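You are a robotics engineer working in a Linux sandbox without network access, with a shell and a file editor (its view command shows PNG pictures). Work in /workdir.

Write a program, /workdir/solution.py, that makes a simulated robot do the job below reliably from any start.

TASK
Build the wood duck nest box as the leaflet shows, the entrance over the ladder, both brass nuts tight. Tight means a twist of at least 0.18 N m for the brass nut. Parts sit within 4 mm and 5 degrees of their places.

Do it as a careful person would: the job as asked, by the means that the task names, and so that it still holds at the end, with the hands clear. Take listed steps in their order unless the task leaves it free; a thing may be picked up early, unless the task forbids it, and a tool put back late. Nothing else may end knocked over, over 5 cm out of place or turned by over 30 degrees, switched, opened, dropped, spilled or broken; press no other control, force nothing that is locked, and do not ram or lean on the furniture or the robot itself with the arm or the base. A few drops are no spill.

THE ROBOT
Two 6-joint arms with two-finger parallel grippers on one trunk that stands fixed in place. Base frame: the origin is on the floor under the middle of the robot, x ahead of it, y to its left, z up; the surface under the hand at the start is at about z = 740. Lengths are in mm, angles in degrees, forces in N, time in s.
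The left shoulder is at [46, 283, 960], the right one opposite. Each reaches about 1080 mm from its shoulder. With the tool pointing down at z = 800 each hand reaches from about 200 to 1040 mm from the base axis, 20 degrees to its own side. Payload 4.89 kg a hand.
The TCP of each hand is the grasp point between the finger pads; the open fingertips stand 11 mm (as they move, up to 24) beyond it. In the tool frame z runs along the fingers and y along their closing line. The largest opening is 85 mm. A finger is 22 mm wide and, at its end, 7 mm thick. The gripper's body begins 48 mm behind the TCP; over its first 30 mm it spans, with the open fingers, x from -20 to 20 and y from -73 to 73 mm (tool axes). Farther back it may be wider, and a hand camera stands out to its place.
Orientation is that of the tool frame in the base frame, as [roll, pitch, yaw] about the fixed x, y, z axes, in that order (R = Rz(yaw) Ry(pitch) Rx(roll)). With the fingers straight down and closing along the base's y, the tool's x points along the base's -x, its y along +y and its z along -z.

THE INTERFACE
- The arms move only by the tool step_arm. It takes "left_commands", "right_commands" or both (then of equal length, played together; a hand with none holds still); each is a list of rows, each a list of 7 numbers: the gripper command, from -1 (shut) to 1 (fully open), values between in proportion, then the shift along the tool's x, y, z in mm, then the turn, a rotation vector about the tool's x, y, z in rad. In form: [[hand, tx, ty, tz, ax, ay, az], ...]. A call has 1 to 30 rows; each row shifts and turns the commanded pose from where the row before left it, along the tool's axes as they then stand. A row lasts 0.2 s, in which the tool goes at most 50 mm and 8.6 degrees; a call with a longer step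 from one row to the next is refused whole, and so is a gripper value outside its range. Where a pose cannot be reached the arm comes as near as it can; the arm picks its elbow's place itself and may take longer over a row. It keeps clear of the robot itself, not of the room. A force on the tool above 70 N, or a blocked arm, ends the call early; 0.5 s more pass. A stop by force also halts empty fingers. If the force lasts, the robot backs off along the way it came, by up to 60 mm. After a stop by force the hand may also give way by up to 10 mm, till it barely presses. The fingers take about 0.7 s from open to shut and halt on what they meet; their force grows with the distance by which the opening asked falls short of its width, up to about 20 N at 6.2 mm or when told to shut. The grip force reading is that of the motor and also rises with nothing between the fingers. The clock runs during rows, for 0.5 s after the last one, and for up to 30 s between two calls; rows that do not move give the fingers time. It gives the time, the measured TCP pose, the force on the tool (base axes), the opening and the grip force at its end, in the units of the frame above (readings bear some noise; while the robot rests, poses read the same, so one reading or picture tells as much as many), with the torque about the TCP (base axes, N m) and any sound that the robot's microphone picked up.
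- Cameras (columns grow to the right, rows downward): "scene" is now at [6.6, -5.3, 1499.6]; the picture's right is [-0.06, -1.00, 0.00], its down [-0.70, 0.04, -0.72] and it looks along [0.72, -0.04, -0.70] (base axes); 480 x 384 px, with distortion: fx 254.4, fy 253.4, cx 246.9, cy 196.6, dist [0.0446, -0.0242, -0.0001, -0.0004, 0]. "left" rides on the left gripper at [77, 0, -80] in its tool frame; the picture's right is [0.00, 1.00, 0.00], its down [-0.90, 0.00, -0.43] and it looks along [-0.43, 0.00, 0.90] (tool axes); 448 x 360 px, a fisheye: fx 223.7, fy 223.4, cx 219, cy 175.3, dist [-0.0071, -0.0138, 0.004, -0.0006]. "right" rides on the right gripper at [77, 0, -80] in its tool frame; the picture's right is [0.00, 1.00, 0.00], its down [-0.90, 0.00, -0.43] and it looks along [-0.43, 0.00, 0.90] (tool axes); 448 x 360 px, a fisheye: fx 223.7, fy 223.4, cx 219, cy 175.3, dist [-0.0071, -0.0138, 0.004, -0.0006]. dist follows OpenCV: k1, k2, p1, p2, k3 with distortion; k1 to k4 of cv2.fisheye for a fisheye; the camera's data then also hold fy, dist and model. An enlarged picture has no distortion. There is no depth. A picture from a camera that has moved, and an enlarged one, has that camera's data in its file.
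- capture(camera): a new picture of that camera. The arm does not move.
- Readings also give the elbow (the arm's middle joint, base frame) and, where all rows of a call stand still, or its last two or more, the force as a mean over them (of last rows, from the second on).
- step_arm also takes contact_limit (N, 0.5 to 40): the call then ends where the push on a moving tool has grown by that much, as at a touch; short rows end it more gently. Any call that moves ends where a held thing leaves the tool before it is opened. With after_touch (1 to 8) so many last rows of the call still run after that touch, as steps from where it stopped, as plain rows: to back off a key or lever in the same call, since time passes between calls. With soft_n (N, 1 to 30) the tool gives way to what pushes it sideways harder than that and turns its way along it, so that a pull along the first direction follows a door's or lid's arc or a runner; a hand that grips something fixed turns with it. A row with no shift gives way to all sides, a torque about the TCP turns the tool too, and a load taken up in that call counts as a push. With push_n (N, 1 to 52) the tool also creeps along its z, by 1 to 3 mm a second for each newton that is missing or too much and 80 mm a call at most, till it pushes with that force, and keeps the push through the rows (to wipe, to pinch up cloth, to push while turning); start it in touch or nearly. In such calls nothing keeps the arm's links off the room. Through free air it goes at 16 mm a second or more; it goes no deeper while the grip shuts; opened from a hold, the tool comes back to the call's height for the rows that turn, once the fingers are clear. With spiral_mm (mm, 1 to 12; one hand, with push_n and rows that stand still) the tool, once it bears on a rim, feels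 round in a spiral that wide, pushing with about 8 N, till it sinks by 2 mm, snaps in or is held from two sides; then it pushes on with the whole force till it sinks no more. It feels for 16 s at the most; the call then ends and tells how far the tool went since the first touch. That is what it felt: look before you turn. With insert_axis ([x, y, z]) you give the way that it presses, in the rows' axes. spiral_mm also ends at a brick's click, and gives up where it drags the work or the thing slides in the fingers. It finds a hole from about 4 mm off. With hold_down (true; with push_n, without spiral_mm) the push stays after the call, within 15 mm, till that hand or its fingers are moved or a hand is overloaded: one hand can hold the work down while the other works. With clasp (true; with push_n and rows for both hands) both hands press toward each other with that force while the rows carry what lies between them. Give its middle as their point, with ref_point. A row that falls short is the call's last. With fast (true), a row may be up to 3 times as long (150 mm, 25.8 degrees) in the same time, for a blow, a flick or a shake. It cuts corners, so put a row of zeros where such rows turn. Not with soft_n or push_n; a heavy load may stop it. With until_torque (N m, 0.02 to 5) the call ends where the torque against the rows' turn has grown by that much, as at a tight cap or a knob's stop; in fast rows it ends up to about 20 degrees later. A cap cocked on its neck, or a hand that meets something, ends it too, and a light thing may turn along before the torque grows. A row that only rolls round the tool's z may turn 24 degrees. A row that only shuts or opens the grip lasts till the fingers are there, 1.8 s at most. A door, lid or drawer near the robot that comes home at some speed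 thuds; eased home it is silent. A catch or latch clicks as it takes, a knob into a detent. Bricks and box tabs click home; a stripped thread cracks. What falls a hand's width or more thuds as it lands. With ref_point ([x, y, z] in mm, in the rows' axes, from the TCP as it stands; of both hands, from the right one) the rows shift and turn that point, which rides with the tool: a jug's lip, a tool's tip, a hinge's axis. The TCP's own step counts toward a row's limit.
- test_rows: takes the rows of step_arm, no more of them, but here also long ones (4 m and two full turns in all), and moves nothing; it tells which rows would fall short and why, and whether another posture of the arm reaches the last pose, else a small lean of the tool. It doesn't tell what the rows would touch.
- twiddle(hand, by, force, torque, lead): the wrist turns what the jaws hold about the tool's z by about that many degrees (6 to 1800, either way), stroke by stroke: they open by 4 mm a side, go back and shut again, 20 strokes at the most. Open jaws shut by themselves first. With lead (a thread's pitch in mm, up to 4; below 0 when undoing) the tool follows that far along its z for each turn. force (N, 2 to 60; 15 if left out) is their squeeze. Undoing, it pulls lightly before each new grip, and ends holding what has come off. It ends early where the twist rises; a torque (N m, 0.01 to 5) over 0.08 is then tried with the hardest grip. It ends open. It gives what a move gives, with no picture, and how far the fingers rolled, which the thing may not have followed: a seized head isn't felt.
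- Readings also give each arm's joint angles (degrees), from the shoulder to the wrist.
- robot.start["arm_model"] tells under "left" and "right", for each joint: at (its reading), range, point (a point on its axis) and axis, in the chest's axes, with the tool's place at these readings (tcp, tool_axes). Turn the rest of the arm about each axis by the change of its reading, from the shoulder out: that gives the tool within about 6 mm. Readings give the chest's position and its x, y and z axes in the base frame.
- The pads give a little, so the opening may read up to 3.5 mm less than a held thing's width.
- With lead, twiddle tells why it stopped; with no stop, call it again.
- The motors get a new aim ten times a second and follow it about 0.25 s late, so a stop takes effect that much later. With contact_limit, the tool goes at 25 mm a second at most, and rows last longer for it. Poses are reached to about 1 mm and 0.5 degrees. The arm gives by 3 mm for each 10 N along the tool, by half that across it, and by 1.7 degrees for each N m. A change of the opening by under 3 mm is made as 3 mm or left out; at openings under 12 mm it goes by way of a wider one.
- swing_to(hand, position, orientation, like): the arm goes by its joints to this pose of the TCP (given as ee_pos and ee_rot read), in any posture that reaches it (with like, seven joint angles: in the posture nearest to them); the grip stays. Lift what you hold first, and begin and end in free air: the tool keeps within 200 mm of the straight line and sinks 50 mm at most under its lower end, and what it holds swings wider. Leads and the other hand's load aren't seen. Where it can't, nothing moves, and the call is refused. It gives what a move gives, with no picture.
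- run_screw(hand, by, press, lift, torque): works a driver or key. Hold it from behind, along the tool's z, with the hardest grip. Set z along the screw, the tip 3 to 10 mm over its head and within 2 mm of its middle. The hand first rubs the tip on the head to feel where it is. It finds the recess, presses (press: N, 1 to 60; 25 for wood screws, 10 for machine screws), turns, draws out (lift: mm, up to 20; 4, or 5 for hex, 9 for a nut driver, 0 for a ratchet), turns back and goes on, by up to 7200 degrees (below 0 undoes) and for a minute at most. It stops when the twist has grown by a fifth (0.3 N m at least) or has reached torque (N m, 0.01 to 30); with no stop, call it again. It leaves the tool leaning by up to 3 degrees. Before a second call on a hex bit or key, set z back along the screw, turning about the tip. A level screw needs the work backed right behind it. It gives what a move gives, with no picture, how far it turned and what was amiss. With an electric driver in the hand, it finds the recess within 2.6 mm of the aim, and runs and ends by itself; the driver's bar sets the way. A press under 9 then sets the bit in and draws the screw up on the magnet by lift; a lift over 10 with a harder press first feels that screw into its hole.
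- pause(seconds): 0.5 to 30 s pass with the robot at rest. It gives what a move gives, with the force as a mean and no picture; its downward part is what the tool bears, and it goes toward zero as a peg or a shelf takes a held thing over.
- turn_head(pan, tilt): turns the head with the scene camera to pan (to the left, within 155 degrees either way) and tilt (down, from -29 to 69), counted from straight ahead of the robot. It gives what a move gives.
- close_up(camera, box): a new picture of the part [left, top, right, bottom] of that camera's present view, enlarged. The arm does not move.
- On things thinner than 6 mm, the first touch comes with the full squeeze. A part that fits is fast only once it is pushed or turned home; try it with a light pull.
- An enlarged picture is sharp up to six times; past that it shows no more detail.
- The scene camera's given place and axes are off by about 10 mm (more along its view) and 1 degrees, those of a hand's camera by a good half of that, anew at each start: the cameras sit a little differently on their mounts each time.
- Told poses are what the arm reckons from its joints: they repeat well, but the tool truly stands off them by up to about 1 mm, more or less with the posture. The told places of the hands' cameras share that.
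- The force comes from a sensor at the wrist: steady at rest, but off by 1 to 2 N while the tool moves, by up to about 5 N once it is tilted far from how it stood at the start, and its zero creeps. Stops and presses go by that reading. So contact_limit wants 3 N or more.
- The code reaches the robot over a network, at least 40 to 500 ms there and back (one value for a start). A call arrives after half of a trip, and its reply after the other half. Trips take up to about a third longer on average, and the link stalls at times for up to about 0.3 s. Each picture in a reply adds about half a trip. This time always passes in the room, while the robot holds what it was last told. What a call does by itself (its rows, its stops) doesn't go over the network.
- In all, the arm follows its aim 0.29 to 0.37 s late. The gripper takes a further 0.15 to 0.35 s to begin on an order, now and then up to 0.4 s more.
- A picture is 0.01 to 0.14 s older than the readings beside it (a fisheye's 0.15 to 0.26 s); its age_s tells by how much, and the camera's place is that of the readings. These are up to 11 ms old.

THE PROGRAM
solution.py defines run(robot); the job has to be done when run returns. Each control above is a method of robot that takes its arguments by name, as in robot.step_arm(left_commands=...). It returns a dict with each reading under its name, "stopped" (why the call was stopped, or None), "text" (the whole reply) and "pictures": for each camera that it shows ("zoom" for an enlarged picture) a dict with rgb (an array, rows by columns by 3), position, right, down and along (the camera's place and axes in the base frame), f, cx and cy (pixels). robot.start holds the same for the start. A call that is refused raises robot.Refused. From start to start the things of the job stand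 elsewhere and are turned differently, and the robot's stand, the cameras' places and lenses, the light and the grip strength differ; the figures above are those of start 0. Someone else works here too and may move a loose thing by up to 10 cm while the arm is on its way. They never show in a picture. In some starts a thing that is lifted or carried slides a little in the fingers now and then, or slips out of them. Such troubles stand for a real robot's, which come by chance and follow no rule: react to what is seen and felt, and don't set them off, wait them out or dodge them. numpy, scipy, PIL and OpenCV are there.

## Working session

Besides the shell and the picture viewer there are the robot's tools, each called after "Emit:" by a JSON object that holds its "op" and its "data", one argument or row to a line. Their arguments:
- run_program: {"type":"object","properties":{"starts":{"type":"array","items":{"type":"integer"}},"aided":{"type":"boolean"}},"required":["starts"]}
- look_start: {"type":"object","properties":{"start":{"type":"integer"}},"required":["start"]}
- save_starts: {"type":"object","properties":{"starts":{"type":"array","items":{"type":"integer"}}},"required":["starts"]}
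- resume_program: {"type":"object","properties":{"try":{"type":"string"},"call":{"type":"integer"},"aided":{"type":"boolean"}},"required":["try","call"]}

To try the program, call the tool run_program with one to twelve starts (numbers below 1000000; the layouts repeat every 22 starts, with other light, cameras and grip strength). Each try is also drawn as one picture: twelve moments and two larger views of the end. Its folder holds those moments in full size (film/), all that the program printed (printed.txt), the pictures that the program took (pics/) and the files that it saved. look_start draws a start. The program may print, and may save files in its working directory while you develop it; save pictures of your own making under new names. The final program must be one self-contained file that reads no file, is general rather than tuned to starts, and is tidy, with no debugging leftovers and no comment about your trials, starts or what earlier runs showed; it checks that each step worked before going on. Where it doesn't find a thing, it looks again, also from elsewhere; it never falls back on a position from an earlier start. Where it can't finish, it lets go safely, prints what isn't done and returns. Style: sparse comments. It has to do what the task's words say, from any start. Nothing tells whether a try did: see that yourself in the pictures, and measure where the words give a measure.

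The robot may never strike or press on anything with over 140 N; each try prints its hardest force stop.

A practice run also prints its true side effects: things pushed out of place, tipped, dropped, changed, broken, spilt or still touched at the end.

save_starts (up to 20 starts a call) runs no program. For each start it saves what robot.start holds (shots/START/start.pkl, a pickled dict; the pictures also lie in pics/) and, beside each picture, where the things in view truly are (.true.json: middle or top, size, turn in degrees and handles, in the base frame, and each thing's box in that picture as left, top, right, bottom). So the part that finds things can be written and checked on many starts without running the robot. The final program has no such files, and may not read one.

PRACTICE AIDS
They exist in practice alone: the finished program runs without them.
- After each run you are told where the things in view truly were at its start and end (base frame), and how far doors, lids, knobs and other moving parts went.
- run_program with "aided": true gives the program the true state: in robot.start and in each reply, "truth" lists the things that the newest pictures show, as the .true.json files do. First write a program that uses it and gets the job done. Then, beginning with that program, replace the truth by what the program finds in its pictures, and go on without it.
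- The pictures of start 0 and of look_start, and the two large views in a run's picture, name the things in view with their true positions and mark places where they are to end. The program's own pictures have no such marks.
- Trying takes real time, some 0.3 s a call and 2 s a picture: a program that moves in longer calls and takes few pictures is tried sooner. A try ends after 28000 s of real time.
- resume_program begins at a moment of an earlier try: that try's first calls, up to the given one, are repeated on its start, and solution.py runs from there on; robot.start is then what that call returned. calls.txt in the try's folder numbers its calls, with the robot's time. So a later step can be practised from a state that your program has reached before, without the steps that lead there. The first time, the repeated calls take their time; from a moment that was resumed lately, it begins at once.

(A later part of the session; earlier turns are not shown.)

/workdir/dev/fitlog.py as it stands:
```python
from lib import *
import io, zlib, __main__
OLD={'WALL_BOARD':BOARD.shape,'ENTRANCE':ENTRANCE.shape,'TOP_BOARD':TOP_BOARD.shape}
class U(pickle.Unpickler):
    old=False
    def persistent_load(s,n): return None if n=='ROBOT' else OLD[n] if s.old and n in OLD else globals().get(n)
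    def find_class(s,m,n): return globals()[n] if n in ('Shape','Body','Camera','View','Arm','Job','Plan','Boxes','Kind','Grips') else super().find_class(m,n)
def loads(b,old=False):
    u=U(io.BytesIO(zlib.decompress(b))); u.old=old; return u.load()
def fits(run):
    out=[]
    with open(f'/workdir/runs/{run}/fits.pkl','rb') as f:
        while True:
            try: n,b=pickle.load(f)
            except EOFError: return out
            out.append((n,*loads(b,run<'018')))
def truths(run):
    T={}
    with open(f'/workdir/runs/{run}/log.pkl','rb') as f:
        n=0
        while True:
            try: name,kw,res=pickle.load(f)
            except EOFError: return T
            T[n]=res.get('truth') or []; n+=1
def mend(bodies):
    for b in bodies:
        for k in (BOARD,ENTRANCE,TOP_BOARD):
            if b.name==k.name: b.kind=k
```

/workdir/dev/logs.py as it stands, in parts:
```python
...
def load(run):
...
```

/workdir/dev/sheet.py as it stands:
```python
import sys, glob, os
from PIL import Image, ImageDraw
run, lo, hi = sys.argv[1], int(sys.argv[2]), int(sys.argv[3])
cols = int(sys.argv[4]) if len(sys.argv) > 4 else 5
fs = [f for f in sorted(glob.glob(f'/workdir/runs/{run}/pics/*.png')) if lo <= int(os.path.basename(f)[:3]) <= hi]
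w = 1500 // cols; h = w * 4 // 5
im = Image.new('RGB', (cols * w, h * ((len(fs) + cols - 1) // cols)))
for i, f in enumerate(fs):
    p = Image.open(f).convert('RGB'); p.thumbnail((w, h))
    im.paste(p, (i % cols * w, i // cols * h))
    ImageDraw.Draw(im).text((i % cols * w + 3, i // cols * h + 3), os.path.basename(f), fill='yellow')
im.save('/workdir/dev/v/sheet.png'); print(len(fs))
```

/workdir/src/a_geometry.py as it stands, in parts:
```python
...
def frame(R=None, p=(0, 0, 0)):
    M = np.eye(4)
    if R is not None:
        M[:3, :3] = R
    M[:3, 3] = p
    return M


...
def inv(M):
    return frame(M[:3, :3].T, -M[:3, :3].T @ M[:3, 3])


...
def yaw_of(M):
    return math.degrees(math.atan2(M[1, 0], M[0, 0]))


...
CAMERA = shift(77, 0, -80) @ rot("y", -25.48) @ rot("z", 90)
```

Emit:
{"op": "run_program", "data": {
  "starts": [177,178,179,180,181,182,183,184,185,186,187,188]
}}

```text
start 177: the program ran to its end; ended at 1046 s after 354 calls; force stops 0; side effects: none; picture: runs/033_start177/film.png
truly, at the start (base frame, mm): nest box floor middle [902.0, 45.0, 777.0], turned -88.0 degrees; wall board middle [740.0, 247.0, 804.0], turned 0.0 degrees; wall board middle [740.0, -247.0, 804.0], turned 0.0 degrees; wall board middle [740.0, 291.0, 804.0], turned 0.0 degrees; wall board middle [740.0, -291.0, 804.0], turned 0.0 degrees; wall board middle [740.0, 335.0, 804.0], turned 0.0 degrees; wall board middle [740.0, -335.0, 804.0], turned 0.0 degrees; wall board middle [740.0, 379.0, 804.0], turned 0.0 degrees; wall board middle [740.0, -379.0, 804.0], turned 0.0 degrees; entrance board middle [740.0, 203.0, 804.0], turned 0.0 degrees; wall board middle [740.0, -203.0, 804.0], turned 0.0 degrees; wall board middle [740.0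, 423.0, 804.0], turned 0.0 degrees; wall board middle [740.0, -423.0, 804.0], turned 0.0 degrees; top board middle [740.0, 467.0, 795.0], turned 0.0 degrees; top board middle [740.0, -467.0, 795.0], turned 0.0 degrees; duckling ladder middle [670.0, -9.0, 749.0], turned 1.0 degrees
truly, at the end (base frame, mm): nest box floor middle [683.0, 1.0, 777.0], turned -180.0 degrees; wall board middle [682.0, 99.0, 814.0], turned 0.0 degrees; wall board middle [781.0, 2.0, 869.0], turned 90.0 degrees; wall board middle [586.0, 0.0, 869.0], turned 90.0 degrees; wall board middle [684.0, -97.0, 924.0], turned 0.0 degrees; wall board middle [683.0, 98.0, 924.0], turned 0.0 degrees; wall board middle [781.0, 1.0, 979.0], turned 90.0 degrees; wall board middle [586.0, 0.0, 979.0], turned -90.0 degrees; wall board middle [684.0, -97.0, 1034.0], turned 0.0 degrees; entrance board middle [683.0, 98.0, 1034.0], turned 0.0 degrees; wall board middle [684.0, -96.0, 814.0], turned 0.0 degrees; wall board middle [586.0, 1.0, 1089.0], turned -90.0 degrees; wall board middle [781.0, 0.0, 1089.0], turned 90.0 degrees; top board middle [684.0, 98.0, 1135.0], turned -1.0 degrees; top board middle [683.0, -97.0, 1135.0], turned -1.0 degrees; duckling ladder middle [683.0, 76.0, 859.0], turned 0.0 degrees
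the nut slipped out of the right hand: trying again
The nest box is built and both nuts are tight.

start 178: the program ran to its end; ended at 1057 s after 329 calls; force stops 0; side effects: none; picture: runs/033_start178/film.png
truly, at the start (base frame, mm): nest box floor middle [836.0, 93.0, 777.0], turned -87.0 degrees; wall board middle [740.0, 347.0, 804.0], turned 0.0 degrees; wall board middle [740.0, -147.0, 804.0], turned 0.0 degrees; wall board middle [740.0, 391.0, 804.0], turned 0.0 degrees; wall board middle [740.0, -191.0, 804.0], turned 0.0 degrees; wall board middle [740.0, 435.0, 804.0], turned 0.0 degrees; wall board middle [740.0, -235.0, 804.0], turned 0.0 degrees; wall board middle [740.0, 479.0, 804.0], turned 0.0 degrees; wall board middle [740.0, -279.0, 804.0], turned 0.0 degrees; entrance board middle [740.0, 303.0, 804.0], turned 0.0 degrees; wall board middle [740.0, -103.0, 804.0], turned 0.0 degrees; wall board middle [740.0, 523.0, 804.0], turned 0.0 degrees; wall board middle [740.0, -323.0, 804.0], turned 0.0 degrees; top board middle [740.0, 567.0, 795.0], turned 0.0 degrees; top board middle [740.0, -367.0, 795.0], turned 0.0 degrees; duckling ladder middle [630.0, 126.0, 749.0], turned 6.0 degrees
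truly, at the end (base frame, mm): nest box floor middle [684.0, 64.0, 777.0], turned 180.0 degrees; wall board middle [684.0, 161.0, 814.0], turned 0.0 degrees; wall board middle [587.0, 63.0, 869.0], turned 90.0 degrees; wall board middle [782.0, 63.0, 869.0], turned 90.0 degrees; wall board middle [685.0, -35.0, 924.0], turned 0.0 degrees; wall board middle [684.0, 161.0, 924.0], turned 0.0 degrees; wall board middle [587.0, 64.0, 979.0], turned 90.0 degrees; wall board middle [782.0, 63.0, 979.0], turned -90.0 degrees; wall board middle [685.0, -34.0, 1034.0], turned 0.0 degrees; entrance board middle [685.0, 161.0, 1034.0], turned 0.0 degrees; wall board middle [685.0, -34.0, 814.0], turned 0.0 degrees; wall board middle [782.0, 62.0, 1089.0], turned -90.0 degrees; wall board middle [587.0, 63.0, 1089.0], turned 90.0 degrees; top board middle [684.0, 159.0, 1135.0], turned 0.0 degrees; top board middle [684.0, -34.0, 1135.0], turned 0.0 degrees; duckling ladder middle [684.0, 139.0, 859.0], turned 0.0 degrees
The nest box is built and both nuts are tight.

start 179: the program ran to its end; ended at 1168 s after 359 calls; force stops 0; side effects: none; picture: runs/033_start179/film.png
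truly, at the start (base frame, mm): nest box floor middle [843.0, 75.0, 777.0], turned -90.0 degrees; wall board middle [740.0, 297.0, 804.0], turned 0.0 degrees; wall board middle [740.0, -197.0, 804.0], turned 0.0 degrees; wall board middle [740.0, 341.0, 804.0], turned 0.0 degrees; wall board middle [740.0, -241.0, 804.0], turned 0.0 degrees; wall board middle [740.0, 385.0, 804.0], turned 0.0 degrees; wall board middle [740.0, -285.0, 804.0], turned 0.0 degrees; wall board middle [740.0, 429.0, 804.0], turned 0.0 degrees; wall board middle [740.0, -329.0, 804.0], turned 0.0 degrees; entrance board middle [740.0, 253.0, 804.0], turned 0.0 degrees; wall board middle [740.0, -153.0, 804.0], turned 0.0 degrees; wall board middle [740.0, 473.0, 804.0], turned 0.0 degrees; wall board middle [740.0, -373.0, 804.0], turned 0.0 degrees; top board middle [740.0, 517.0, 795.0], turned 0.0 degrees; top board middle [740.0, -417.0, 795.0], turned 0.0 degrees; duckling ladder middle [652.0, 63.0, 749.0], turned -6.0 degrees
truly, at the end (base frame, mm): nest box floor middle [683.0, 31.0, 777.0], turned -180.0 degrees; wall board middle [683.0, 129.0, 814.0], turned 0.0 degrees; wall board middle [586.0, 31.0, 869.0], turned 90.0 degrees; wall board middle [781.0, 32.0, 869.0], turned 90.0 degrees; wall board middle [685.0, -66.0, 924.0], turned 0.0 degrees; wall board middle [683.0, 129.0, 924.0], turned 0.0 degrees; wall board middle [587.0, 31.0, 979.0], turned 90.0 degrees; wall board middle [782.0, 32.0, 979.0], turned -90.0 degrees; wall board middle [686.0, -66.0, 1034.0], turned 0.0 degrees; entrance board middle [684.0, 129.0, 1034.0], turned 0.0 degrees; wall board middle [684.0, -66.0, 814.0], turned 0.0 degrees; wall board middle [783.0, 31.0, 1089.0], turned -90.0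 degrees; wall board middle [587.0, 31.0, 1089.0], turned 91.0 degrees; top board middle [684.0, 128.0, 1135.0], turned 0.0 degrees; top board middle [686.0, -66.0, 1135.0], turned 0.0 degrees; duckling ladder middle [683.0, 106.0, 859.0], turned 0.0 degrees
the wall board slipped out of the left hand: trying again
the wall board slipped out of the right hand: trying again
The nest box is built and both nuts are tight.

start 180: the program ran to its end; ended at 1332 s after 334 calls; force stops 0; side effects: none; picture: runs/033_start180/film.png
truly, at the start (base frame, mm): nest box floor middle [815.0, 150.0, 777.0], turned -90.0 degrees; wall board middle [740.0, 397.0, 804.0], turned 0.0 degrees; wall board middle [740.0, -97.0, 804.0], turned 0.0 degrees; wall board middle [740.0, 441.0, 804.0], turned 0.0 degrees; wall board middle [740.0, -141.0, 804.0], turned 0.0 degrees; wall board middle [740.0, 485.0, 804.0], turned 0.0 degrees; wall board middle [740.0, -185.0, 804.0], turned 0.0 degrees; wall board middle [740.0, 529.0, 804.0], turned 0.0 degrees; wall board middle [740.0, -229.0, 804.0], turned 0.0 degrees; entrance board middle [740.0, 353.0, 804.0], turned 0.0 degrees; wall board middle [740.0, -53.0, 804.0], turned 0.0 degrees; wall board middle [740.0, 573.0, 804.0], turned 0.0 degrees; wall board middle [740.0, -273.0, 804.0], turned 0.0 degrees; top board middle [740.0, 617.0, 795.0], turned 0.0 degrees; top board middle [740.0, -317.0, 795.0], turned 0.0 degrees; duckling ladder middle [628.0, 186.0, 749.0], turned -4.0 degrees
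truly, at the end (base frame, mm): nest box floor middle [680.0, 114.0, 777.0], turned -179.0 degrees; wall board middle [680.0, 212.0, 814.0], turned 0.0 degrees; wall board middle [583.0, 114.0, 869.0], turned 90.0 degrees; wall board middle [777.0, 114.0, 869.0], turned 90.0 degrees; wall board middle [680.0, 17.0, 924.0], turned 0.0 degrees; wall board middle [680.0, 212.0, 924.0], turned 0.0 degrees; wall board middle [582.0, 115.0, 979.0], turned 90.0 degrees; wall board middle [777.0, 114.0, 979.0], turned -90.0 degrees; wall board middle [679.0, 16.0, 1034.0], turned 0.0 degrees; entrance board middle [679.0, 211.0, 1034.0], turned 0.0 degrees; wall board middle [681.0, 17.0, 814.0], turned 0.0 degrees; wall board middle [776.0, 113.0, 1089.0], turned -90.0 degrees; wall board middle [581.0, 114.0, 1089.0], turned 90.0 degrees; top board middle [679.0, 211.0, 1135.0], turned -1.0 degrees; top board middle [678.0, 16.0, 1135.0], turned -1.0 degrees; duckling ladder middle [679.0, 190.0, 859.0], turned 1.0 degrees
The nest box is built and both nuts are tight.

start 181: the program ran to its end; ended at 1090 s after 336 calls; force stops 0; side effects: none; picture: runs/033_start181/film.png
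truly, at the start (base frame, mm): nest box floor middle [935.0, 71.0, 777.0], turned -7.0 degrees; wall board middle [740.0, 297.0, 804.0], turned 0.0 degrees; wall board middle [740.0, -197.0, 804.0], turned 0.0 degrees; wall board middle [740.0, 341.0, 804.0], turned 0.0 degrees; wall board middle [740.0, -241.0, 804.0], turned 0.0 degrees; wall board middle [740.0, 385.0, 804.0], turned 0.0 degrees; wall board middle [740.0, -285.0, 804.0], turned 0.0 degrees; wall board middle [740.0, 429.0, 804.0], turned 0.0 degrees; wall board middle [740.0, -329.0, 804.0], turned 0.0 degrees; entrance board middle [740.0, 253.0, 804.0], turned 0.0 degrees; wall board middle [740.0, -153.0, 804.0], turned 0.0 degrees; wall board middle [740.0, 473.0, 804.0], turned 0.0 degrees; wall board middle [740.0, -373.0, 804.0], turned 0.0 degrees; top board middle [740.0, 517.0, 795.0], turned 0.0 degrees; top board middle [740.0, -417.0, 795.0], turned 0.0 degrees; duckling ladder middle [657.0, 63.0, 749.0], turned 19.0 degrees
truly, at the end (base frame, mm): nest box floor middle [682.0, 26.0, 777.0], turned -180.0 degrees; wall board middle [680.0, 124.0, 814.0], turned 0.0 degrees; wall board middle [583.0, 27.0, 869.0], turned 90.0 degrees; wall board middle [779.0, 28.0, 869.0], turned 90.0 degrees; wall board middle [682.0, -71.0, 924.0], turned 0.0 degrees; wall board middle [681.0, 124.0, 924.0], turned 0.0 degrees; wall board middle [584.0, 26.0, 979.0], turned 90.0 degrees; wall board middle [779.0, 27.0, 979.0], turned -89.0 degrees; wall board middle [682.0, -71.0, 1034.0], turned 0.0 degrees; entrance board middle [680.0, 124.0, 1034.0], turned 1.0 degrees; wall board middle [682.0, -71.0, 814.0], turned 0.0 degrees; wall board middle [779.0, 28.0, 1089.0], turned -89.0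 degrees; wall board middle [583.0, 27.0, 1089.0], turned 91.0 degrees; top board middle [680.0, 125.0, 1135.0], turned 0.0 degrees; top board middle [683.0, -70.0, 1135.0], turned 0.0 degrees; duckling ladder middle [681.0, 102.0, 859.0], turned 0.0 degrees
The nest box is built and both nuts are tight.

start 182: the program ran to its end; ended at 1258 s after 391 calls; force stops 0; side effects: none; picture: runs/033_start182/film.png
truly, at the start (base frame, mm): nest box floor middle [814.0, 49.0, 777.0], turned -92.0 degrees; wall board middle [740.0, 297.0, 804.0], turned 0.0 degrees; wall board middle [740.0, -197.0, 804.0], turned 0.0 degrees; wall board middle [740.0, 341.0, 804.0], turned 0.0 degrees; wall board middle [740.0, -241.0, 804.0], turned 0.0 degrees; wall board middle [740.0, 385.0, 804.0], turned 0.0 degrees; wall board middle [740.0, -285.0, 804.0], turned 0.0 degrees; wall board middle [740.0, 429.0, 804.0], turned 0.0 degrees; wall board middle [740.0, -329.0, 804.0], turned 0.0 degrees; entrance board middle [740.0, 253.0, 804.0], turned 0.0 degrees; wall board middle [740.0, -153.0, 804.0], turned 0.0 degrees; wall board middle [740.0, 473.0, 804.0], turned 0.0 degrees; wall board middle [740.0, -373.0, 804.0], turned 0.0 degrees; top board middle [740.0, 517.0, 795.0], turned 0.0 degrees; top board middle [740.0, -417.0, 795.0], turned 0.0 degrees; duckling ladder middle [622.0, 66.0, 749.0], turned 5.0 degrees
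truly, at the end (base frame, mm): nest box floor middle [684.0, 30.0, 777.0], turned -180.0 degrees; wall board middle [683.0, 128.0, 814.0], turned 0.0 degrees; wall board middle [586.0, 31.0, 869.0], turned 90.0 degrees; wall board middle [781.0, 31.0, 869.0], turned 90.0 degrees; wall board middle [684.0, -67.0, 924.0], turned 0.0 degrees; wall board middle [683.0, 128.0, 924.0], turned 0.0 degrees; wall board middle [586.0, 31.0, 979.0], turned 90.0 degrees; wall board middle [781.0, 32.0, 979.0], turned -90.0 degrees; wall board middle [684.0, -67.0, 1034.0], turned 0.0 degrees; entrance board middle [683.0, 129.0, 1034.0], turned 0.0 degrees; wall board middle [684.0, -67.0, 814.0], turned 0.0 degrees; wall board middle [781.0, 31.0, 1089.0], turned -90.0 degrees; wall board middle [586.0, 31.0, 1089.0], turned 90.0 degrees; top board middle [683.0, 128.0, 1135.0], turned 0.0 degrees; top board middle [683.0, -66.0, 1135.0], turned 0.0 degrees; duckling ladder middle [684.0, 106.0, 859.0], turned 0.0 degrees
the ladder slipped out of the left hand: trying again
the wall board slipped out of the right hand: trying again
the roof half slipped out of the right hand: trying again
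the nut slipped out of the right hand: trying again
The nest box is built and both nuts are tight.

start 183: the program ran to its end; ended at 1082 s after 322 calls; force stops 0; side effects: none; picture: runs/033_start183/film.png
truly, at the start (base frame, mm): nest box floor middle [884.0, -12.0, 777.0], turned 77.0 degrees; wall board middle [740.0, 247.0, 804.0], turned 0.0 degrees; wall board middle [740.0, -247.0, 804.0], turned 0.0 degrees; wall board middle [740.0, 291.0, 804.0], turned 0.0 degrees; wall board middle [740.0, -291.0, 804.0], turned 0.0 degrees; wall board middle [740.0, 335.0, 804.0], turned 0.0 degrees; wall board middle [740.0, -335.0, 804.0], turned 0.0 degrees; wall board middle [740.0, 379.0, 804.0], turned 0.0 degrees; wall board middle [740.0, -379.0, 804.0], turned 0.0 degrees; entrance board middle [740.0, 203.0, 804.0], turned 0.0 degrees; wall board middle [740.0, -203.0, 804.0], turned 0.0 degrees; wall board middle [740.0, 423.0, 804.0], turned 0.0 degrees; wall board middle [740.0, -423.0, 804.0], turned 0.0 degrees; top board middle [740.0, 467.0, 795.0], turned 0.0 degrees; top board middle [740.0, -467.0, 795.0], turned 0.0 degrees; duckling ladder middle [646.0, -15.0, 749.0], turned 13.0 degrees
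truly, at the end (base frame, mm): nest box floor middle [686.0, 1.0, 777.0], turned -180.0 degrees; wall board middle [686.0, 99.0, 814.0], turned 0.0 degrees; wall board middle [588.0, 1.0, 869.0], turned 90.0 degrees; wall board middle [783.0, 3.0, 869.0], turned 90.0 degrees; wall board middle [686.0, -96.0, 924.0], turned 0.0 degrees; wall board middle [684.0, 100.0, 924.0], turned 0.0 degrees; wall board middle [588.0, 1.0, 979.0], turned 91.0 degrees; wall board middle [783.0, 3.0, 979.0], turned -89.0 degrees; wall board middle [686.0, -95.0, 1034.0], turned 0.0 degrees; entrance board middle [685.0, 100.0, 1034.0], turned 0.0 degrees; wall board middle [686.0, -96.0, 814.0], turned 0.0 degrees; wall board middle [783.0, 1.0, 1089.0], turned -90.0 degrees; wall board middle [588.0, 3.0, 1089.0], turned 90.0 degrees; top board middle [685.0, 99.0, 1135.0], turned 0.0 degrees; top board middle [686.0, -95.0, 1135.0], turned 0.0 degrees; duckling ladder middle [686.0, 76.0, 859.0], turned -180.0 degrees
The nest box is built and both nuts are tight.

start 184: the program ran to its end; ended at 1118 s after 340 calls; force stops 0; side effects: none; picture: runs/033_start184/film.png
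truly, at the start (base frame, mm): nest box floor middle [821.0, 60.0, 777.0], turned -91.0 degrees; wall board middle [740.0, 297.0, 804.0], turned 0.0 degrees; wall board middle [740.0, -197.0, 804.0], turned 0.0 degrees; wall board middle [740.0, 341.0, 804.0], turned 0.0 degrees; wall board middle [740.0, -241.0, 804.0], turned 0.0 degrees; wall board middle [740.0, 385.0, 804.0], turned 0.0 degrees; wall board middle [740.0, -285.0, 804.0], turned 0.0 degrees; wall board middle [740.0, 429.0, 804.0], turned 0.0 degrees; wall board middle [740.0, -329.0, 804.0], turned 0.0 degrees; entrance board middle [740.0, 253.0, 804.0], turned 0.0 degrees; wall board middle [740.0, -153.0, 804.0], turned 0.0 degrees; wall board middle [740.0, 473.0, 804.0], turned 0.0 degrees; wall board middle [740.0, -373.0, 804.0], turned 0.0 degrees; top board middle [740.0, 517.0, 795.0], turned 0.0 degrees; top board middle [740.0, -417.0, 795.0], turned 0.0 degrees; duckling ladder middle [630.0, 34.0, 749.0], turned 2.0 degrees
truly, at the end (base frame, mm): nest box floor middle [683.0, 33.0, 777.0], turned -179.0 degrees; wall board middle [682.0, 130.0, 814.0], turned 1.0 degrees; wall board middle [585.0, 31.0, 869.0], turned 91.0 degrees; wall board middle [780.0, 34.0, 869.0], turned 91.0 degrees; wall board middle [684.0, -65.0, 924.0], turned 1.0 degrees; wall board middle [682.0, 130.0, 924.0], turned 1.0 degrees; wall board middle [586.0, 31.0, 979.0], turned 91.0 degrees; wall board middle [780.0, 34.0, 979.0], turned -89.0 degrees; wall board middle [684.0, -65.0, 1034.0], turned 1.0 degrees; entrance board middle [681.0, 130.0, 1034.0], turned 1.0 degrees; wall board middle [684.0, -65.0, 814.0], turned 1.0 degrees; wall board middle [780.0, 35.0, 1089.0], turned -89.0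 degrees; wall board middle [585.0, 31.0, 1089.0], turned 91.0 degrees; top board middle [681.0, 131.0, 1135.0], turned 1.0 degrees; top board middle [683.0, -64.0, 1135.0], turned 1.0 degrees; duckling ladder middle [681.0, 109.0, 859.0], turned 1.0 degrees
the right hand missed the nut: trying again
The nest box is built and both nuts are tight.

start 185: the program ran to its end; ended at 1055 s after 321 calls; force stops 0; side effects: none; picture: runs/033_start185/film.png
truly, at the start (base frame, mm): nest box floor middle [875.0, 23.0, 777.0], turned -77.0 degrees; wall board middle [740.0, 297.0, 804.0], turned 0.0 degrees; wall board middle [740.0, -197.0, 804.0], turned 0.0 degrees; wall board middle [740.0, 341.0, 804.0], turned 0.0 degrees; wall board middle [740.0, -241.0, 804.0], turned 0.0 degrees; wall board middle [740.0, 385.0, 804.0], turned 0.0 degrees; wall board middle [740.0, -285.0, 804.0], turned 0.0 degrees; wall board middle [740.0, 429.0, 804.0], turned 0.0 degrees; wall board middle [740.0, -329.0, 804.0], turned 0.0 degrees; entrance board middle [740.0, 253.0, 804.0], turned 0.0 degrees; wall board middle [740.0, -153.0, 804.0], turned 0.0 degrees; wall board middle [740.0, 473.0, 804.0], turned 0.0 degrees; wall board middle [740.0, -373.0, 804.0], turned 0.0 degrees; top board middle [740.0, 517.0, 795.0], turned 0.0 degrees; top board middle [740.0, -417.0, 795.0], turned 0.0 degrees; duckling ladder middle [656.0, 44.0, 749.0], turned 10.0 degrees
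truly, at the end (base frame, mm): nest box floor middle [682.0, 33.0, 777.0], turned 180.0 degrees; wall board middle [684.0, 130.0, 814.0], turned -1.0 degrees; wall board middle [586.0, 35.0, 869.0], turned 89.0 degrees; wall board middle [781.0, 32.0, 869.0], turned 89.0 degrees; wall board middle [682.0, -64.0, 924.0], turned -1.0 degrees; wall board middle [685.0, 131.0, 924.0], turned -1.0 degrees; wall board middle [586.0, 35.0, 979.0], turned 89.0 degrees; wall board middle [781.0, 33.0, 979.0], turned -91.0 degrees; wall board middle [683.0, -64.0, 1034.0], turned -1.0 degrees; entrance board middle [684.0, 132.0, 1034.0], turned -1.0 degrees; wall board middle [682.0, -64.0, 814.0], turned 0.0 degrees; wall board middle [782.0, 34.0, 1089.0], turned -90.0 degrees; wall board middle [586.0, 35.0, 1089.0], turned 90.0 degrees; top board middle [684.0, 132.0, 1135.0], turned -1.0 degrees; top board middle [683.0, -63.0, 1135.0], turned -1.0 degrees; duckling ladder middle [683.0, 108.0, 859.0], turned 0.0 degrees
The nest box is built and both nuts are tight.

start 186: the program ran to its end; ended at 1613 s after 512 calls; force stops 0; side effects: none; picture: runs/033_start186/film.png
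truly, at the start (base frame, mm): nest box floor middle [801.0, -33.0, 777.0], turned -90.0 degrees; wall board middle [740.0, 247.0, 804.0], turned 0.0 degrees; wall board middle [740.0, -247.0, 804.0], turned 0.0 degrees; wall board middle [740.0, 291.0, 804.0], turned 0.0 degrees; wall board middle [740.0, -291.0, 804.0], turned 0.0 degrees; wall board middle [740.0, 335.0, 804.0], turned 0.0 degrees; wall board middle [740.0, -335.0, 804.0], turned 0.0 degrees; wall board middle [740.0, 379.0, 804.0], turned 0.0 degrees; wall board middle [740.0, -379.0, 804.0], turned 0.0 degrees; entrance board middle [740.0, 203.0, 804.0], turned 0.0 degrees; wall board middle [740.0, -203.0, 804.0], turned 0.0 degrees; wall board middle [740.0, 423.0, 804.0], turned 0.0 degrees; wall board middle [740.0, -423.0, 804.0], turned 0.0 degrees; top board middle [740.0, 467.0, 795.0], turned 0.0 degrees; top board middle [740.0, -467.0, 795.0], turned 0.0 degrees; duckling ladder middle [623.0, -10.0, 749.0], turned 5.0 degrees
truly, at the end (base frame, mm): nest box floor middle [673.0, 0.0, 777.0], turned 178.0 degrees; wall board middle [678.0, 97.0, 814.0], turned -2.0 degrees; wall board middle [771.0, -6.0, 869.0], turned 87.0 degrees; wall board middle [576.0, 4.0, 869.0], turned 87.0 degrees; wall board middle [669.0, -98.0, 924.0], turned -3.0 degrees; wall board middle [679.0, 97.0, 924.0], turned -3.0 degrees; wall board middle [772.0, -6.0, 979.0], turned 87.0 degrees; wall board middle [577.0, 5.0, 979.0], turned -93.0 degrees; wall board middle [670.0, -98.0, 1034.0], turned -3.0 degrees; entrance board middle [680.0, 97.0, 1034.0], turned -3.0 degrees; wall board middle [669.0, -98.0, 814.0], turned -2.0 degrees; wall board middle [578.0, 6.0, 1089.0], turned -93.0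 degrees; wall board middle [773.0, -6.0, 1089.0], turned 87.0 degrees; top board middle [681.0, 97.0, 1135.0], turned -4.0 degrees; top board middle [670.0, -97.0, 1135.0], turned -4.0 degrees; duckling ladder middle [677.0, 75.0, 859.0], turned -3.0 degrees
the wall board slipped out of the left hand: trying again
the wall board slipped out of the left hand: trying again
the wall board does not go home: trying again
the wall board does not go home: trying again
the wall board is not where it was: trying again
the wall board slipped out of the right hand: trying again
the roof half slipped out of the right hand: trying again
the roof half is not where it was: trying again
The nest box is built and both nuts are tight.

start 187: the program ran to its end; ended at 1269 s after 403 calls; force stops 0; side effects: none; picture: runs/033_start187/film.png
truly, at the start (base frame, mm): nest box floor middle [815.0, 0.0, 777.0], turned -90.0 degrees; wall board middle [740.0, 247.0, 804.0], turned 0.0 degrees; wall board middle [740.0, -247.0, 804.0], turned 0.0 degrees; wall board middle [740.0, 291.0, 804.0], turned 0.0 degrees; wall board middle [740.0, -291.0, 804.0], turned 0.0 degrees; wall board middle [740.0, 335.0, 804.0], turned 0.0 degrees; wall board middle [740.0, -335.0, 804.0], turned 0.0 degrees; wall board middle [740.0, 379.0, 804.0], turned 0.0 degrees; wall board middle [740.0, -379.0, 804.0], turned 0.0 degrees; entrance board middle [740.0, 203.0, 804.0], turned 0.0 degrees; wall board middle [740.0, -203.0, 804.0], turned 0.0 degrees; wall board middle [740.0, 423.0, 804.0], turned 0.0 degrees; wall board middle [740.0, -423.0, 804.0], turned 0.0 degrees; top board middle [740.0, 467.0, 795.0], turned 0.0 degrees; top board middle [740.0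, -467.0, 795.0], turned 0.0 degrees; duckling ladder middle [632.0, -46.0, 749.0], turned 6.0 degrees
truly, at the end (base frame, mm): nest box floor middle [680.0, 1.0, 777.0], turned -180.0 degrees; wall board middle [680.0, 99.0, 814.0], turned 0.0 degrees; wall board middle [583.0, 0.0, 869.0], turned 90.0 degrees; wall board middle [778.0, 2.0, 869.0], turned 90.0 degrees; wall board middle [681.0, -96.0, 924.0], turned 1.0 degrees; wall board middle [680.0, 99.0, 924.0], turned 0.0 degrees; wall board middle [583.0, 1.0, 979.0], turned 90.0 degrees; wall board middle [778.0, 2.0, 979.0], turned -90.0 degrees; wall board middle [681.0, -96.0, 1034.0], turned 0.0 degrees; entrance board middle [680.0, 99.0, 1034.0], turned 0.0 degrees; wall board middle [682.0, -96.0, 814.0], turned 0.0 degrees; wall board middle [778.0, 1.0, 1089.0], turned -90.0 degrees; wall board middle [583.0, 2.0, 1089.0], turned 90.0 degrees; top board middle [681.0, 99.0, 1135.0], turned -1.0 degrees; top board middle [681.0, -95.0, 1135.0], turned -1.0 degrees; duckling ladder middle [681.0, 76.0, 859.0], turned 0.0 degrees
the wall board slipped out of the left hand: trying again
the wall board slipped out of the right hand: trying again
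the top board slipped out of the right hand: trying again
the roof half is not where it was: trying again
the roof half slipped out of the left hand: trying again
The nest box is built and both nuts are tight.

start 188: the program ran to its end; ended at 1210 s after 344 calls; force stops 0; side effects: none; picture: runs/033_start188/film.png
truly, at the start (base frame, mm): nest box floor middle [875.0, 105.0, 777.0], turned -107.0 degrees; wall board middle [740.0, 347.0, 804.0], turned 0.0 degrees; wall board middle [740.0, -147.0, 804.0], turned 0.0 degrees; wall board middle [740.0, 391.0, 804.0], turned 0.0 degrees; wall board middle [740.0, -191.0, 804.0], turned 0.0 degrees; wall board middle [740.0, 435.0, 804.0], turned 0.0 degrees; wall board middle [740.0, -235.0, 804.0], turned 0.0 degrees; wall board middle [740.0, 479.0, 804.0], turned 0.0 degrees; wall board middle [740.0, -279.0, 804.0], turned 0.0 degrees; entrance board middle [740.0, 303.0, 804.0], turned 0.0 degrees; wall board middle [740.0, -103.0, 804.0], turned 0.0 degrees; wall board middle [740.0, 523.0, 804.0], turned 0.0 degrees; wall board middle [740.0, -323.0, 804.0], turned 0.0 degrees; top board middle [740.0, 567.0, 795.0], turned 0.0 degrees; top board middle [740.0, -367.0, 795.0], turned 0.0 degrees; duckling ladder middle [636.0, 100.0, 749.0], turned 0.0 degrees
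truly, at the end (base frame, mm): nest box floor middle [683.0, 63.0, 777.0], turned -180.0 degrees; wall board middle [683.0, 161.0, 814.0], turned 0.0 degrees; wall board middle [585.0, 63.0, 869.0], turned 90.0 degrees; wall board middle [780.0, 63.0, 869.0], turned 90.0 degrees; wall board middle [682.0, -35.0, 924.0], turned 0.0 degrees; wall board middle [682.0, 161.0, 924.0], turned 0.0 degrees; wall board middle [585.0, 63.0, 979.0], turned 90.0 degrees; wall board middle [779.0, 63.0, 979.0], turned -90.0 degrees; wall board middle [682.0, -34.0, 1034.0], turned 0.0 degrees; entrance board middle [682.0, 160.0, 1034.0], turned 0.0 degrees; wall board middle [683.0, -34.0, 814.0], turned 0.0 degrees; wall board middle [780.0, 62.0, 1089.0], turned -90.0 degrees; wall board middle [585.0, 63.0, 1089.0], turned 90.0 degrees; top board middle [681.0, 161.0, 1135.0], turned 0.0 degrees; top board middle [682.0, -34.0, 1135.0], turned 0.0 degrees; duckling ladder middle [683.0, 138.0, 859.0], turned 0.0 degrees
the left hand missed the nut: trying again
The nest box is built and both nuts are tight.
```

```bash
cd /workdir; python dev/ends.py 033; cat dev/ends.py; tail -5 runs/033_start186/printed.txt
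```

```text
import sys, glob, os
from PIL import Image, ImageDraw
runs = sorted(glob.glob(f'/workdir/runs/{sys.argv[1]}_start*'))
w, h = 375, 330
im = Image.new('RGB', (4 * w, h * ((len(runs) + 3) // 4)))
for i, r in enumerate(runs):
    p = Image.open(sorted(glob.glob(r + '/film/*.png'))[-1]).convert('RGB')
    W, H = p.size
    p = p.crop((int(W * .2), int(H * .15), int(W * .8), int(H * .15 + W * .6 * h / w))).resize((w, h), Image.LANCZOS)
    im.paste(p, (i % 4 * w, i // 4 * h))
    ImageDraw.Draw(im).text((i % 4 * w + 3, i // 4 * h + 3), os.path.basename(r), fill='yellow')
im.save('/workdir/dev/v/ends.png')
the wall board is not where it was: trying again
the wall board slipped out of the right hand: trying again
the roof half slipped out of the right hand: trying again
the roof half is not where it was: trying again
The nest box is built and both nuts are tight.
```

View /workdir/dev/v/ends.png

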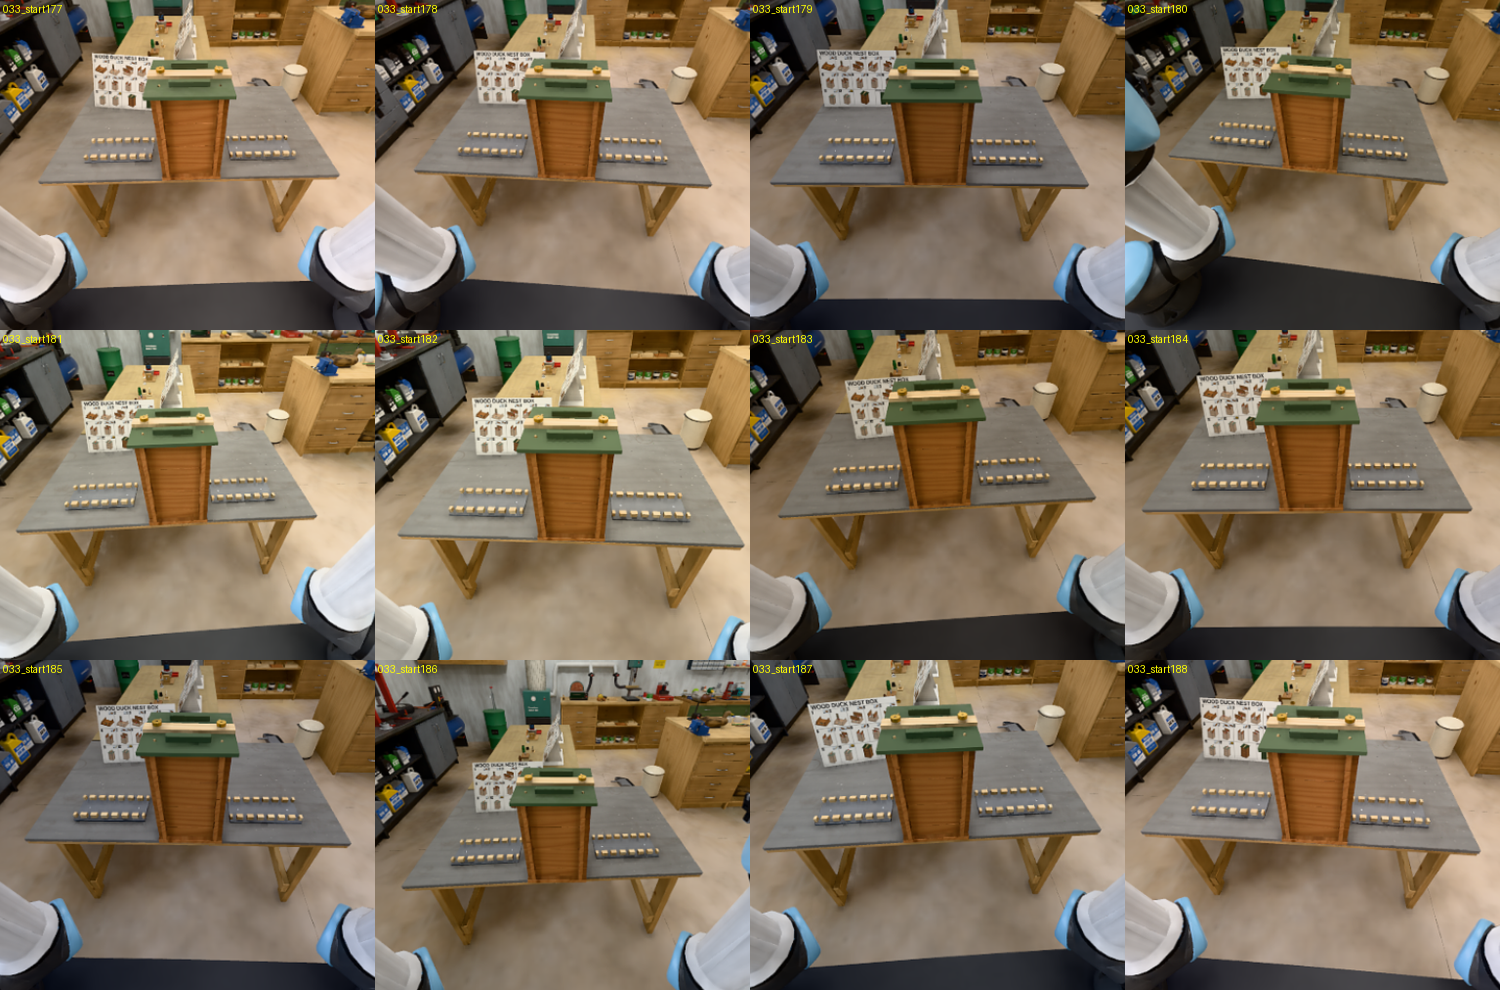

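```bash
cd /workdir/dev; cat > tol.py <<'E'
import numpy as np, sys
def check(name, text):
    v=np.array([[float(x) for x in p.split()] for p in text.split(';')]); f=v[0]; best=[]
    for dy in (0,):
        a=np.radians(f[3]+180+dy); R=np.array([[np.cos(a),np.sin(a)],[-np.sin(a),np.cos(a)]])
        q=(v[1:,:2]-f[:2])@R.T
        nominal=np.array([[0,97.5],[0,-97.5],[97.5,0],[-97.5,0],[0,75]])
        e=np.linalg.norm(q[:,None]-nominal,axis=2).min(1); t=np.abs((v[1:,3]-f[3]+45)%90-45)
        print(name,'max %.1f mm (z %.0f)'%(e.max(),v[1+e.argmax(),2]),'max %.0f deg'%t.max())
D={177:'683 1 777 -180;682 99 814 0;781 2 869 90;586 0 869 90;684 -97 924 0;683 98 924 0;781 1 979 90;586 0 979 -90;684 -97 1034 0;683 98 1034 0;684 -96 814 0;586 1 1089 -90;781 0 1089 90;684 98 1135 -1;683 -97 1135 -1;683 76 859 0',
178:'684 64 777 180;684 161 814 0;587 63 869 90;782 63 869 90;685 -35 924 0;684 161 924 0;587 64 979 90;782 63 979 -90;685 -34 1034 0;685 161 1034 0;685 -34 814 0;782 62 1089 -90;587 63 1089 90;684 159 1135 0;684 -34 1135 0;684 139 859 0',
179:'683 31 777 -180;683 129 814 0;586 31 869 90;781 32 869 90;685 -66 924 0;683 129 924 0;587 31 979 90;782 32 979 -90;686 -66 1034 0;684 129 1034 0;684 -66 814 0;783 31 1089 -90;587 31 1089 91;684 128 1135 0;686 -66 1135 0;683 106 859 0',
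180:'680 114 777 -179;680 212 814 0;583 114 869 90;777 114 869 90;680 17 924 0;680 212 924 0;582 115 979 90;777 114 979 -90;679 16 1034 0;679 211 1034 0;681 17 814 0;776 113 1089 -90;581 114 1089 90;679 211 1135 -1;678 16 1135 -1;679 190 859 1',
181:'682 26 777 -180;680 124 814 0;583 27 869 90;779 28 869 90;682 -71 924 0;681 124 924 0;584 26 979 90;779 27 979 -89;682 -71 1034 0;680 124 1034 1;682 -71 814 0;779 28 1089 -89;583 27 1089 91;680 125 1135 0;683 -70 1135 0;681 102 859 0',
182:'684 30 777 -180;683 128 814 0;586 31 869 90;781 31 869 90;684 -67 924 0;683 128 924 0;586 31 979 90;781 32 979 -90;684 -67 1034 0;683 129 1034 0;684 -67 814 0;781 31 1089 -90;586 31 1089 90;683 128 1135 0;683 -66 1135 0;684 106 859 0',
183:'686 1 777 -180;686 99 814 0;588 1 869 90;783 3 869 90;686 -96 924 0;684 100 924 0;588 1 979 91;783 3 979 -89;686 -95 1034 0;685 100 1034 0;686 -96 814 0;783 1 1089 -90;588 3 1089 90;685 99 1135 0;686 -95 1135 0;686 76 859 -180',
184:'683 33 777 -179;682 130 814 1;585 31 869 91;780 34 869 91;684 -65 924 1;682 130 924 1;586 31 979 91;780 34 979 -89;684 -65 1034 1;681 130 1034 1;684 -65 814 1;780 35 1089 -89;585 31 1089 91;681 131 1135 1;683 -64 1135 1;681 109 859 1',
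185:'682 33 777 180;684 130 814 -1;586 35 869 89;781 32 869 89;682 -64 924 -1;685 131 924 -1;586 35 979 89;781 33 979 -91;683 -64 1034 -1;684 132 1034 -1;682 -64 814 0;782 34 1089 -90;586 35 1089 90;684 132 1135 -1;683 -63 1135 -1;683 108 859 0',
186:'673 0 777 178;678 97 814 -2;771 -6 869 87;576 4 869 87;669 -98 924 -3;679 97 924 -3;772 -6 979 87;577 5 979 -93;670 -98 1034 -3;680 97 1034 -3;669 -98 814 -2;578 6 1089 -93;773 -6 1089 87;681 97 1135 -4;670 -97 1135 -4;677 75 859 -3',
187:'680 1 777 -180;680 99 814 0;583 0 869 90;778 2 869 90;681 -96 924 1;680 99 924 0;583 1 979 90;778 2 979 -90;681 -96 1034 0;680 99 1034 0;682 -96 814 0;778 1 1089 -90;583 2 1089 90;681 99 1135 -1;681 -95 1135 -1;681 76 859 0',
188:'683 63 777 -180;683 161 814 0;585 63 869 90;780 63 869 90;682 -35 924 0;682 161 924 0;585 63 979 90;779 63 979 -90;682 -34 1034 0;682 160 1034 0;683 -34 814 0;780 62 1089 -90;585 63 1089 90;681 161 1135 0;682 -34 1135 0;683 138 859 0'}
if __name__=='__main__':
    for k in D: check(k,D[k])
E
python tol.py; python - <<'E'
from fitlog import *
T=truths('032_start170'); n=max(k for k in T if T[k]); print(n,T[n][:3])
E
python sheet.py 033_start186 100 420 10
```

```text
177 max 1.1 mm (z 814) max 1 deg
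178 max 2.5 mm (z 1135) max 0 deg
179 max 3.0 mm (z 1034) max 1 deg
180 max 3.7 mm (z 1135) max 2 deg
181 max 2.5 mm (z 1135) max 1 deg
182 max 2.1 mm (z 979) max 0 deg
183 max 2.5 mm (z 924) max 1 deg
184 max 1.8 mm (z 1135) max 0 deg
185 max 3.0 mm (z 924) max 1 deg
186 max 4.6 mm (z 1135) max 2 deg
187 max 2.1 mm (z 814) max 1 deg
188 max 2.1 mm (z 1135) max 0 deg
158 [{'name': 'nest box floor', 'centre': [688.0, 112.0, 777.0], 'size': [250.0, 250.0, 74.0], 'yaw': 179.0, 'tilt': 0, 'foot_top_z': [740.0, 814.0]}, {'name': 'wall board', 'centre': [688.0, 211.0, 814.0], 'size': [250.0, 15.0, 110.0], 'yaw': -1.0, 'tilt': 0, 'foot_top_z': [759.0, 869.0]}, {'name': 'wall board', 'centre': [589.0, 115.0, 869.0], 'size': [250.0, 15.0, 110.0], 'yaw': 89.0, 'tilt': 0, 'foot_top_z': [814.0, 924.0]}]
72
```

View /workdir/dev/v/sheet.png

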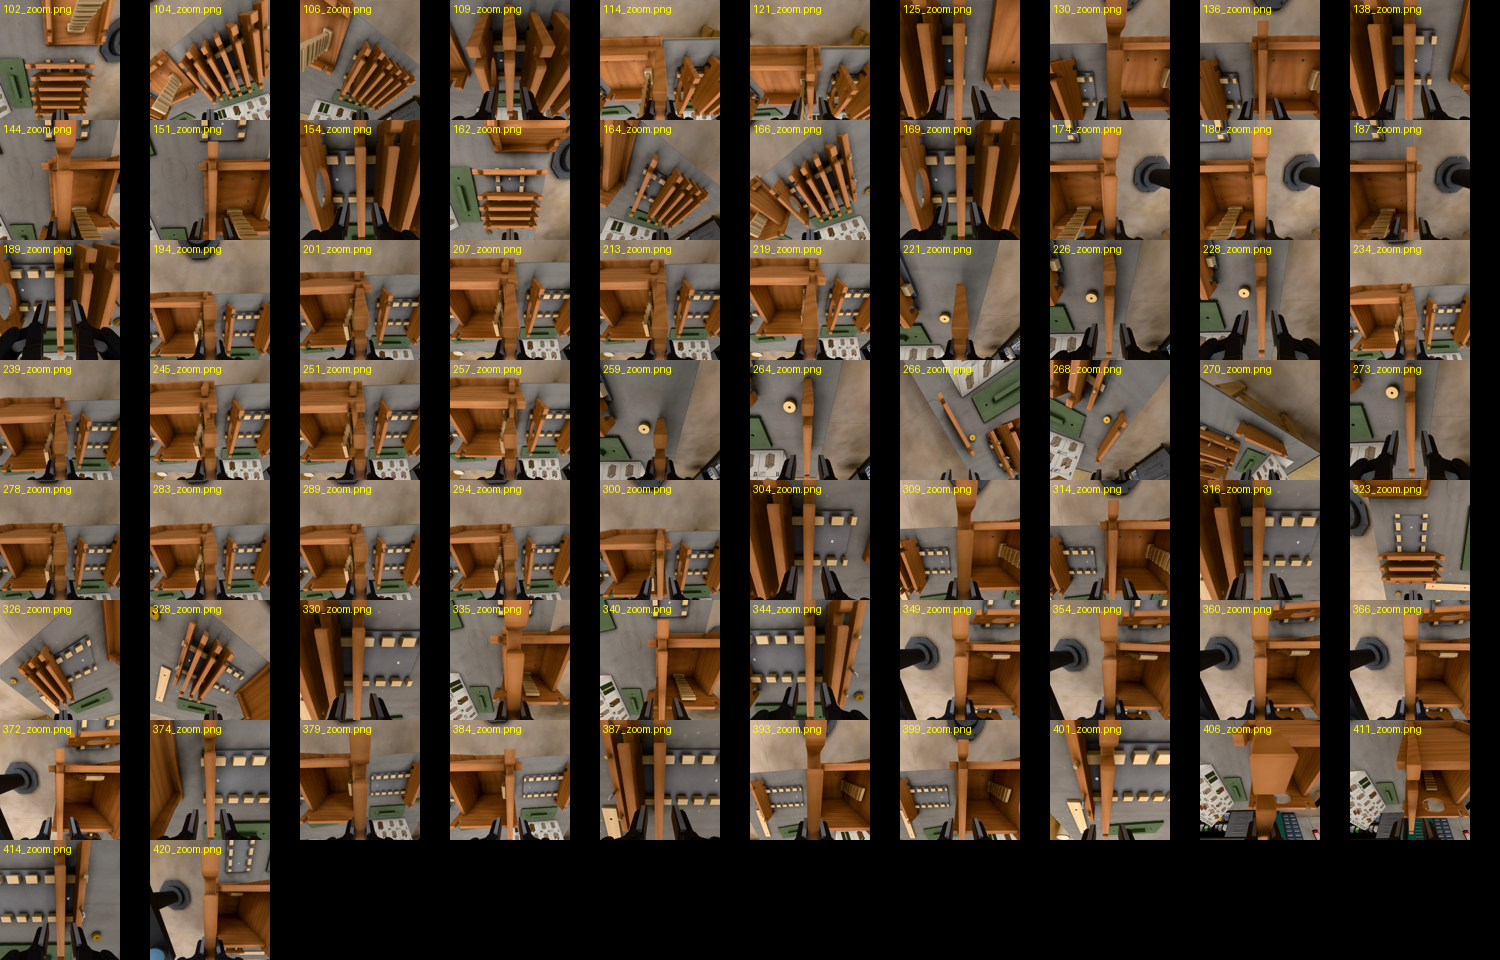

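```bash
cd /workdir/dev; python sheet.py 033_start186 189 257 4; cp v/sheet.png v/s1.png; grep -n "WALL_GRIPS" -B2 -A8 ../src/g_grips.py | head -80; python - <<'E'
from fitlog import *
for n in (189,194,201,207,213,219,228,234,239,245,251,257,273,278,283,289,294,300):
    p=json.load(open(f'../runs/033_start186/pics/{n:03d}_zoom.json'))
    told=frame(Rotation.from_matrix(np.array([p['right'],p['down'],p['along']]).T).as_matrix(),p['position'])@inv(CAMERA)
    print(n,told[:3,3].round(1),told[:3,2].round(2),round(yaw_of(told),1))
E
```

```text
14
67-
68-
69:WALL_GRIPS = pinches(BOARD.shape, THICK, 30, HEIGHT - 29, steps(66, 11), steps(42, 7), marks=both_ends(106, HEIGHT))
70-TOP_GRIPS = pinches(TOP_BOARD.shape, THICK, 30, 35, steps(45, 3), steps(42, 7), marks=both_ends(106, 55))
71-LADDER_GRIPS = pinches(LADDER.shape, 50, 66, 2.5, steps(75, 15), steps(60, 5), marks=[(-100, 0, 9)])
72-PLUMB_GRIPS = pinches(STANDING.at(FOOT), 18, 64, 176, [0], steps(30, 10), axes=[FOOT])
73-ROOF_GRIPS = pinches(ROOF.shape, 20, 38, 14.5, steps(40, 10), steps(42, 7), marks=both_ends(WALL + 6, 12))
74-BATTEN_GRIPS = pinches(BATTEN.shape, 44, 60, 2, steps(40, 10), steps(35, 7), marks=both_ends(WALL + 6, 12))
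75-NUT_GRIPS = pinches(NUT.shape, 28, 42, (2, 5), [0], steps(50, 5), range(0, 360, 15))
76-UPRIGHT_GRIPS = pinches(NUT.shape, 28, 46, 2, [0], [0], range(0, 360, 15))
77-FLOOR_GRIPS = pinches(FLOOR.shape, THICK, 34, 22, steps(60, 20), steps(45, 15),
--
98-    shift(z=7.5) @ rot("z", yaw) @ rot("x", 90) for yaw in range(0, 360, 15)])
99-HOLDS = {
100:    BOARD.name: [WALL_GRIPS, TAB_GRIPS, END_GRIPS],
101:    ENTRANCE.name: [WALL_GRIPS, TAB_GRIPS, END_GRIPS],
102-    TOP_BOARD.name: [TOP_GRIPS, STUD_GRIPS, TOP_END_GRIPS, EDGE_GRIPS],
103-    LADDER.name: [LADDER_GRIPS, CLEAT_GRIPS],
104-    ROOF.name: [ROOF_GRIPS],
105-    BATTEN.name: [BATTEN_GRIPS],
106-    NUT.name: [NUT_GRIPS, BOSS_GRIPS, FACE_GRIPS],
107-}
189 [685.4 334.9 910. ] [ 0.  0. -1.] 179.1
194 [ 630.3  115.1 1046.1] [-0.01 -0.01 -1.  ] 178.5
201 [ 646.2  110.4 1028.7] [ 0.2  -0.03 -0.98] 178.8
207 [ 640.9  110.8 1029.2] [ 0.35 -0.01 -0.94] 179.3
213 [ 639.9  110.9 1030.2] [ 0.33 -0.02 -0.94] 179.1
219 [ 640.7   87.1 1050.3] [ 0.34  0.01 -0.94] 179.6
228 [830.4 586.2 902.2] [ 0.13 -0.   -0.99] -179.8
234 [ 625.1  113.9 1044.5] [ 0.12 -0.01 -0.99] 177.5
239 [ 630.4  111.4 1025.9] [ 0.19 -0.03 -0.98] 178.8
245 [ 633.9  111.  1030.2] [ 0.34 -0.03 -0.94] 177.5
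251 [ 632.8  113.  1030.5] [ 0.35 -0.   -0.94] 178.3
257 [ 637.1   94.2 1039.9] [ 0.35 -0.01 -0.94] 179.8
273 [890.8 585.8 902. ] [ 0.13 -0.   -0.99] 179.0
278 [ 627.7  111.2 1042.1] [ 0.12 -0.   -0.99] 178.3
283 [ 625.4  114.  1046.6] [ 0.12 -0.01 -0.99] 177.2
289 [ 625.4  114.9 1047. ] [ 0.11 -0.   -0.99] 177.5
294 [ 625.8  116.  1048.9] [ 0.11 -0.   -0.99] 177.5
300 [ 616.8   97.1 1030.5] [ 0.08  0.   -1.  ] 178.6
```

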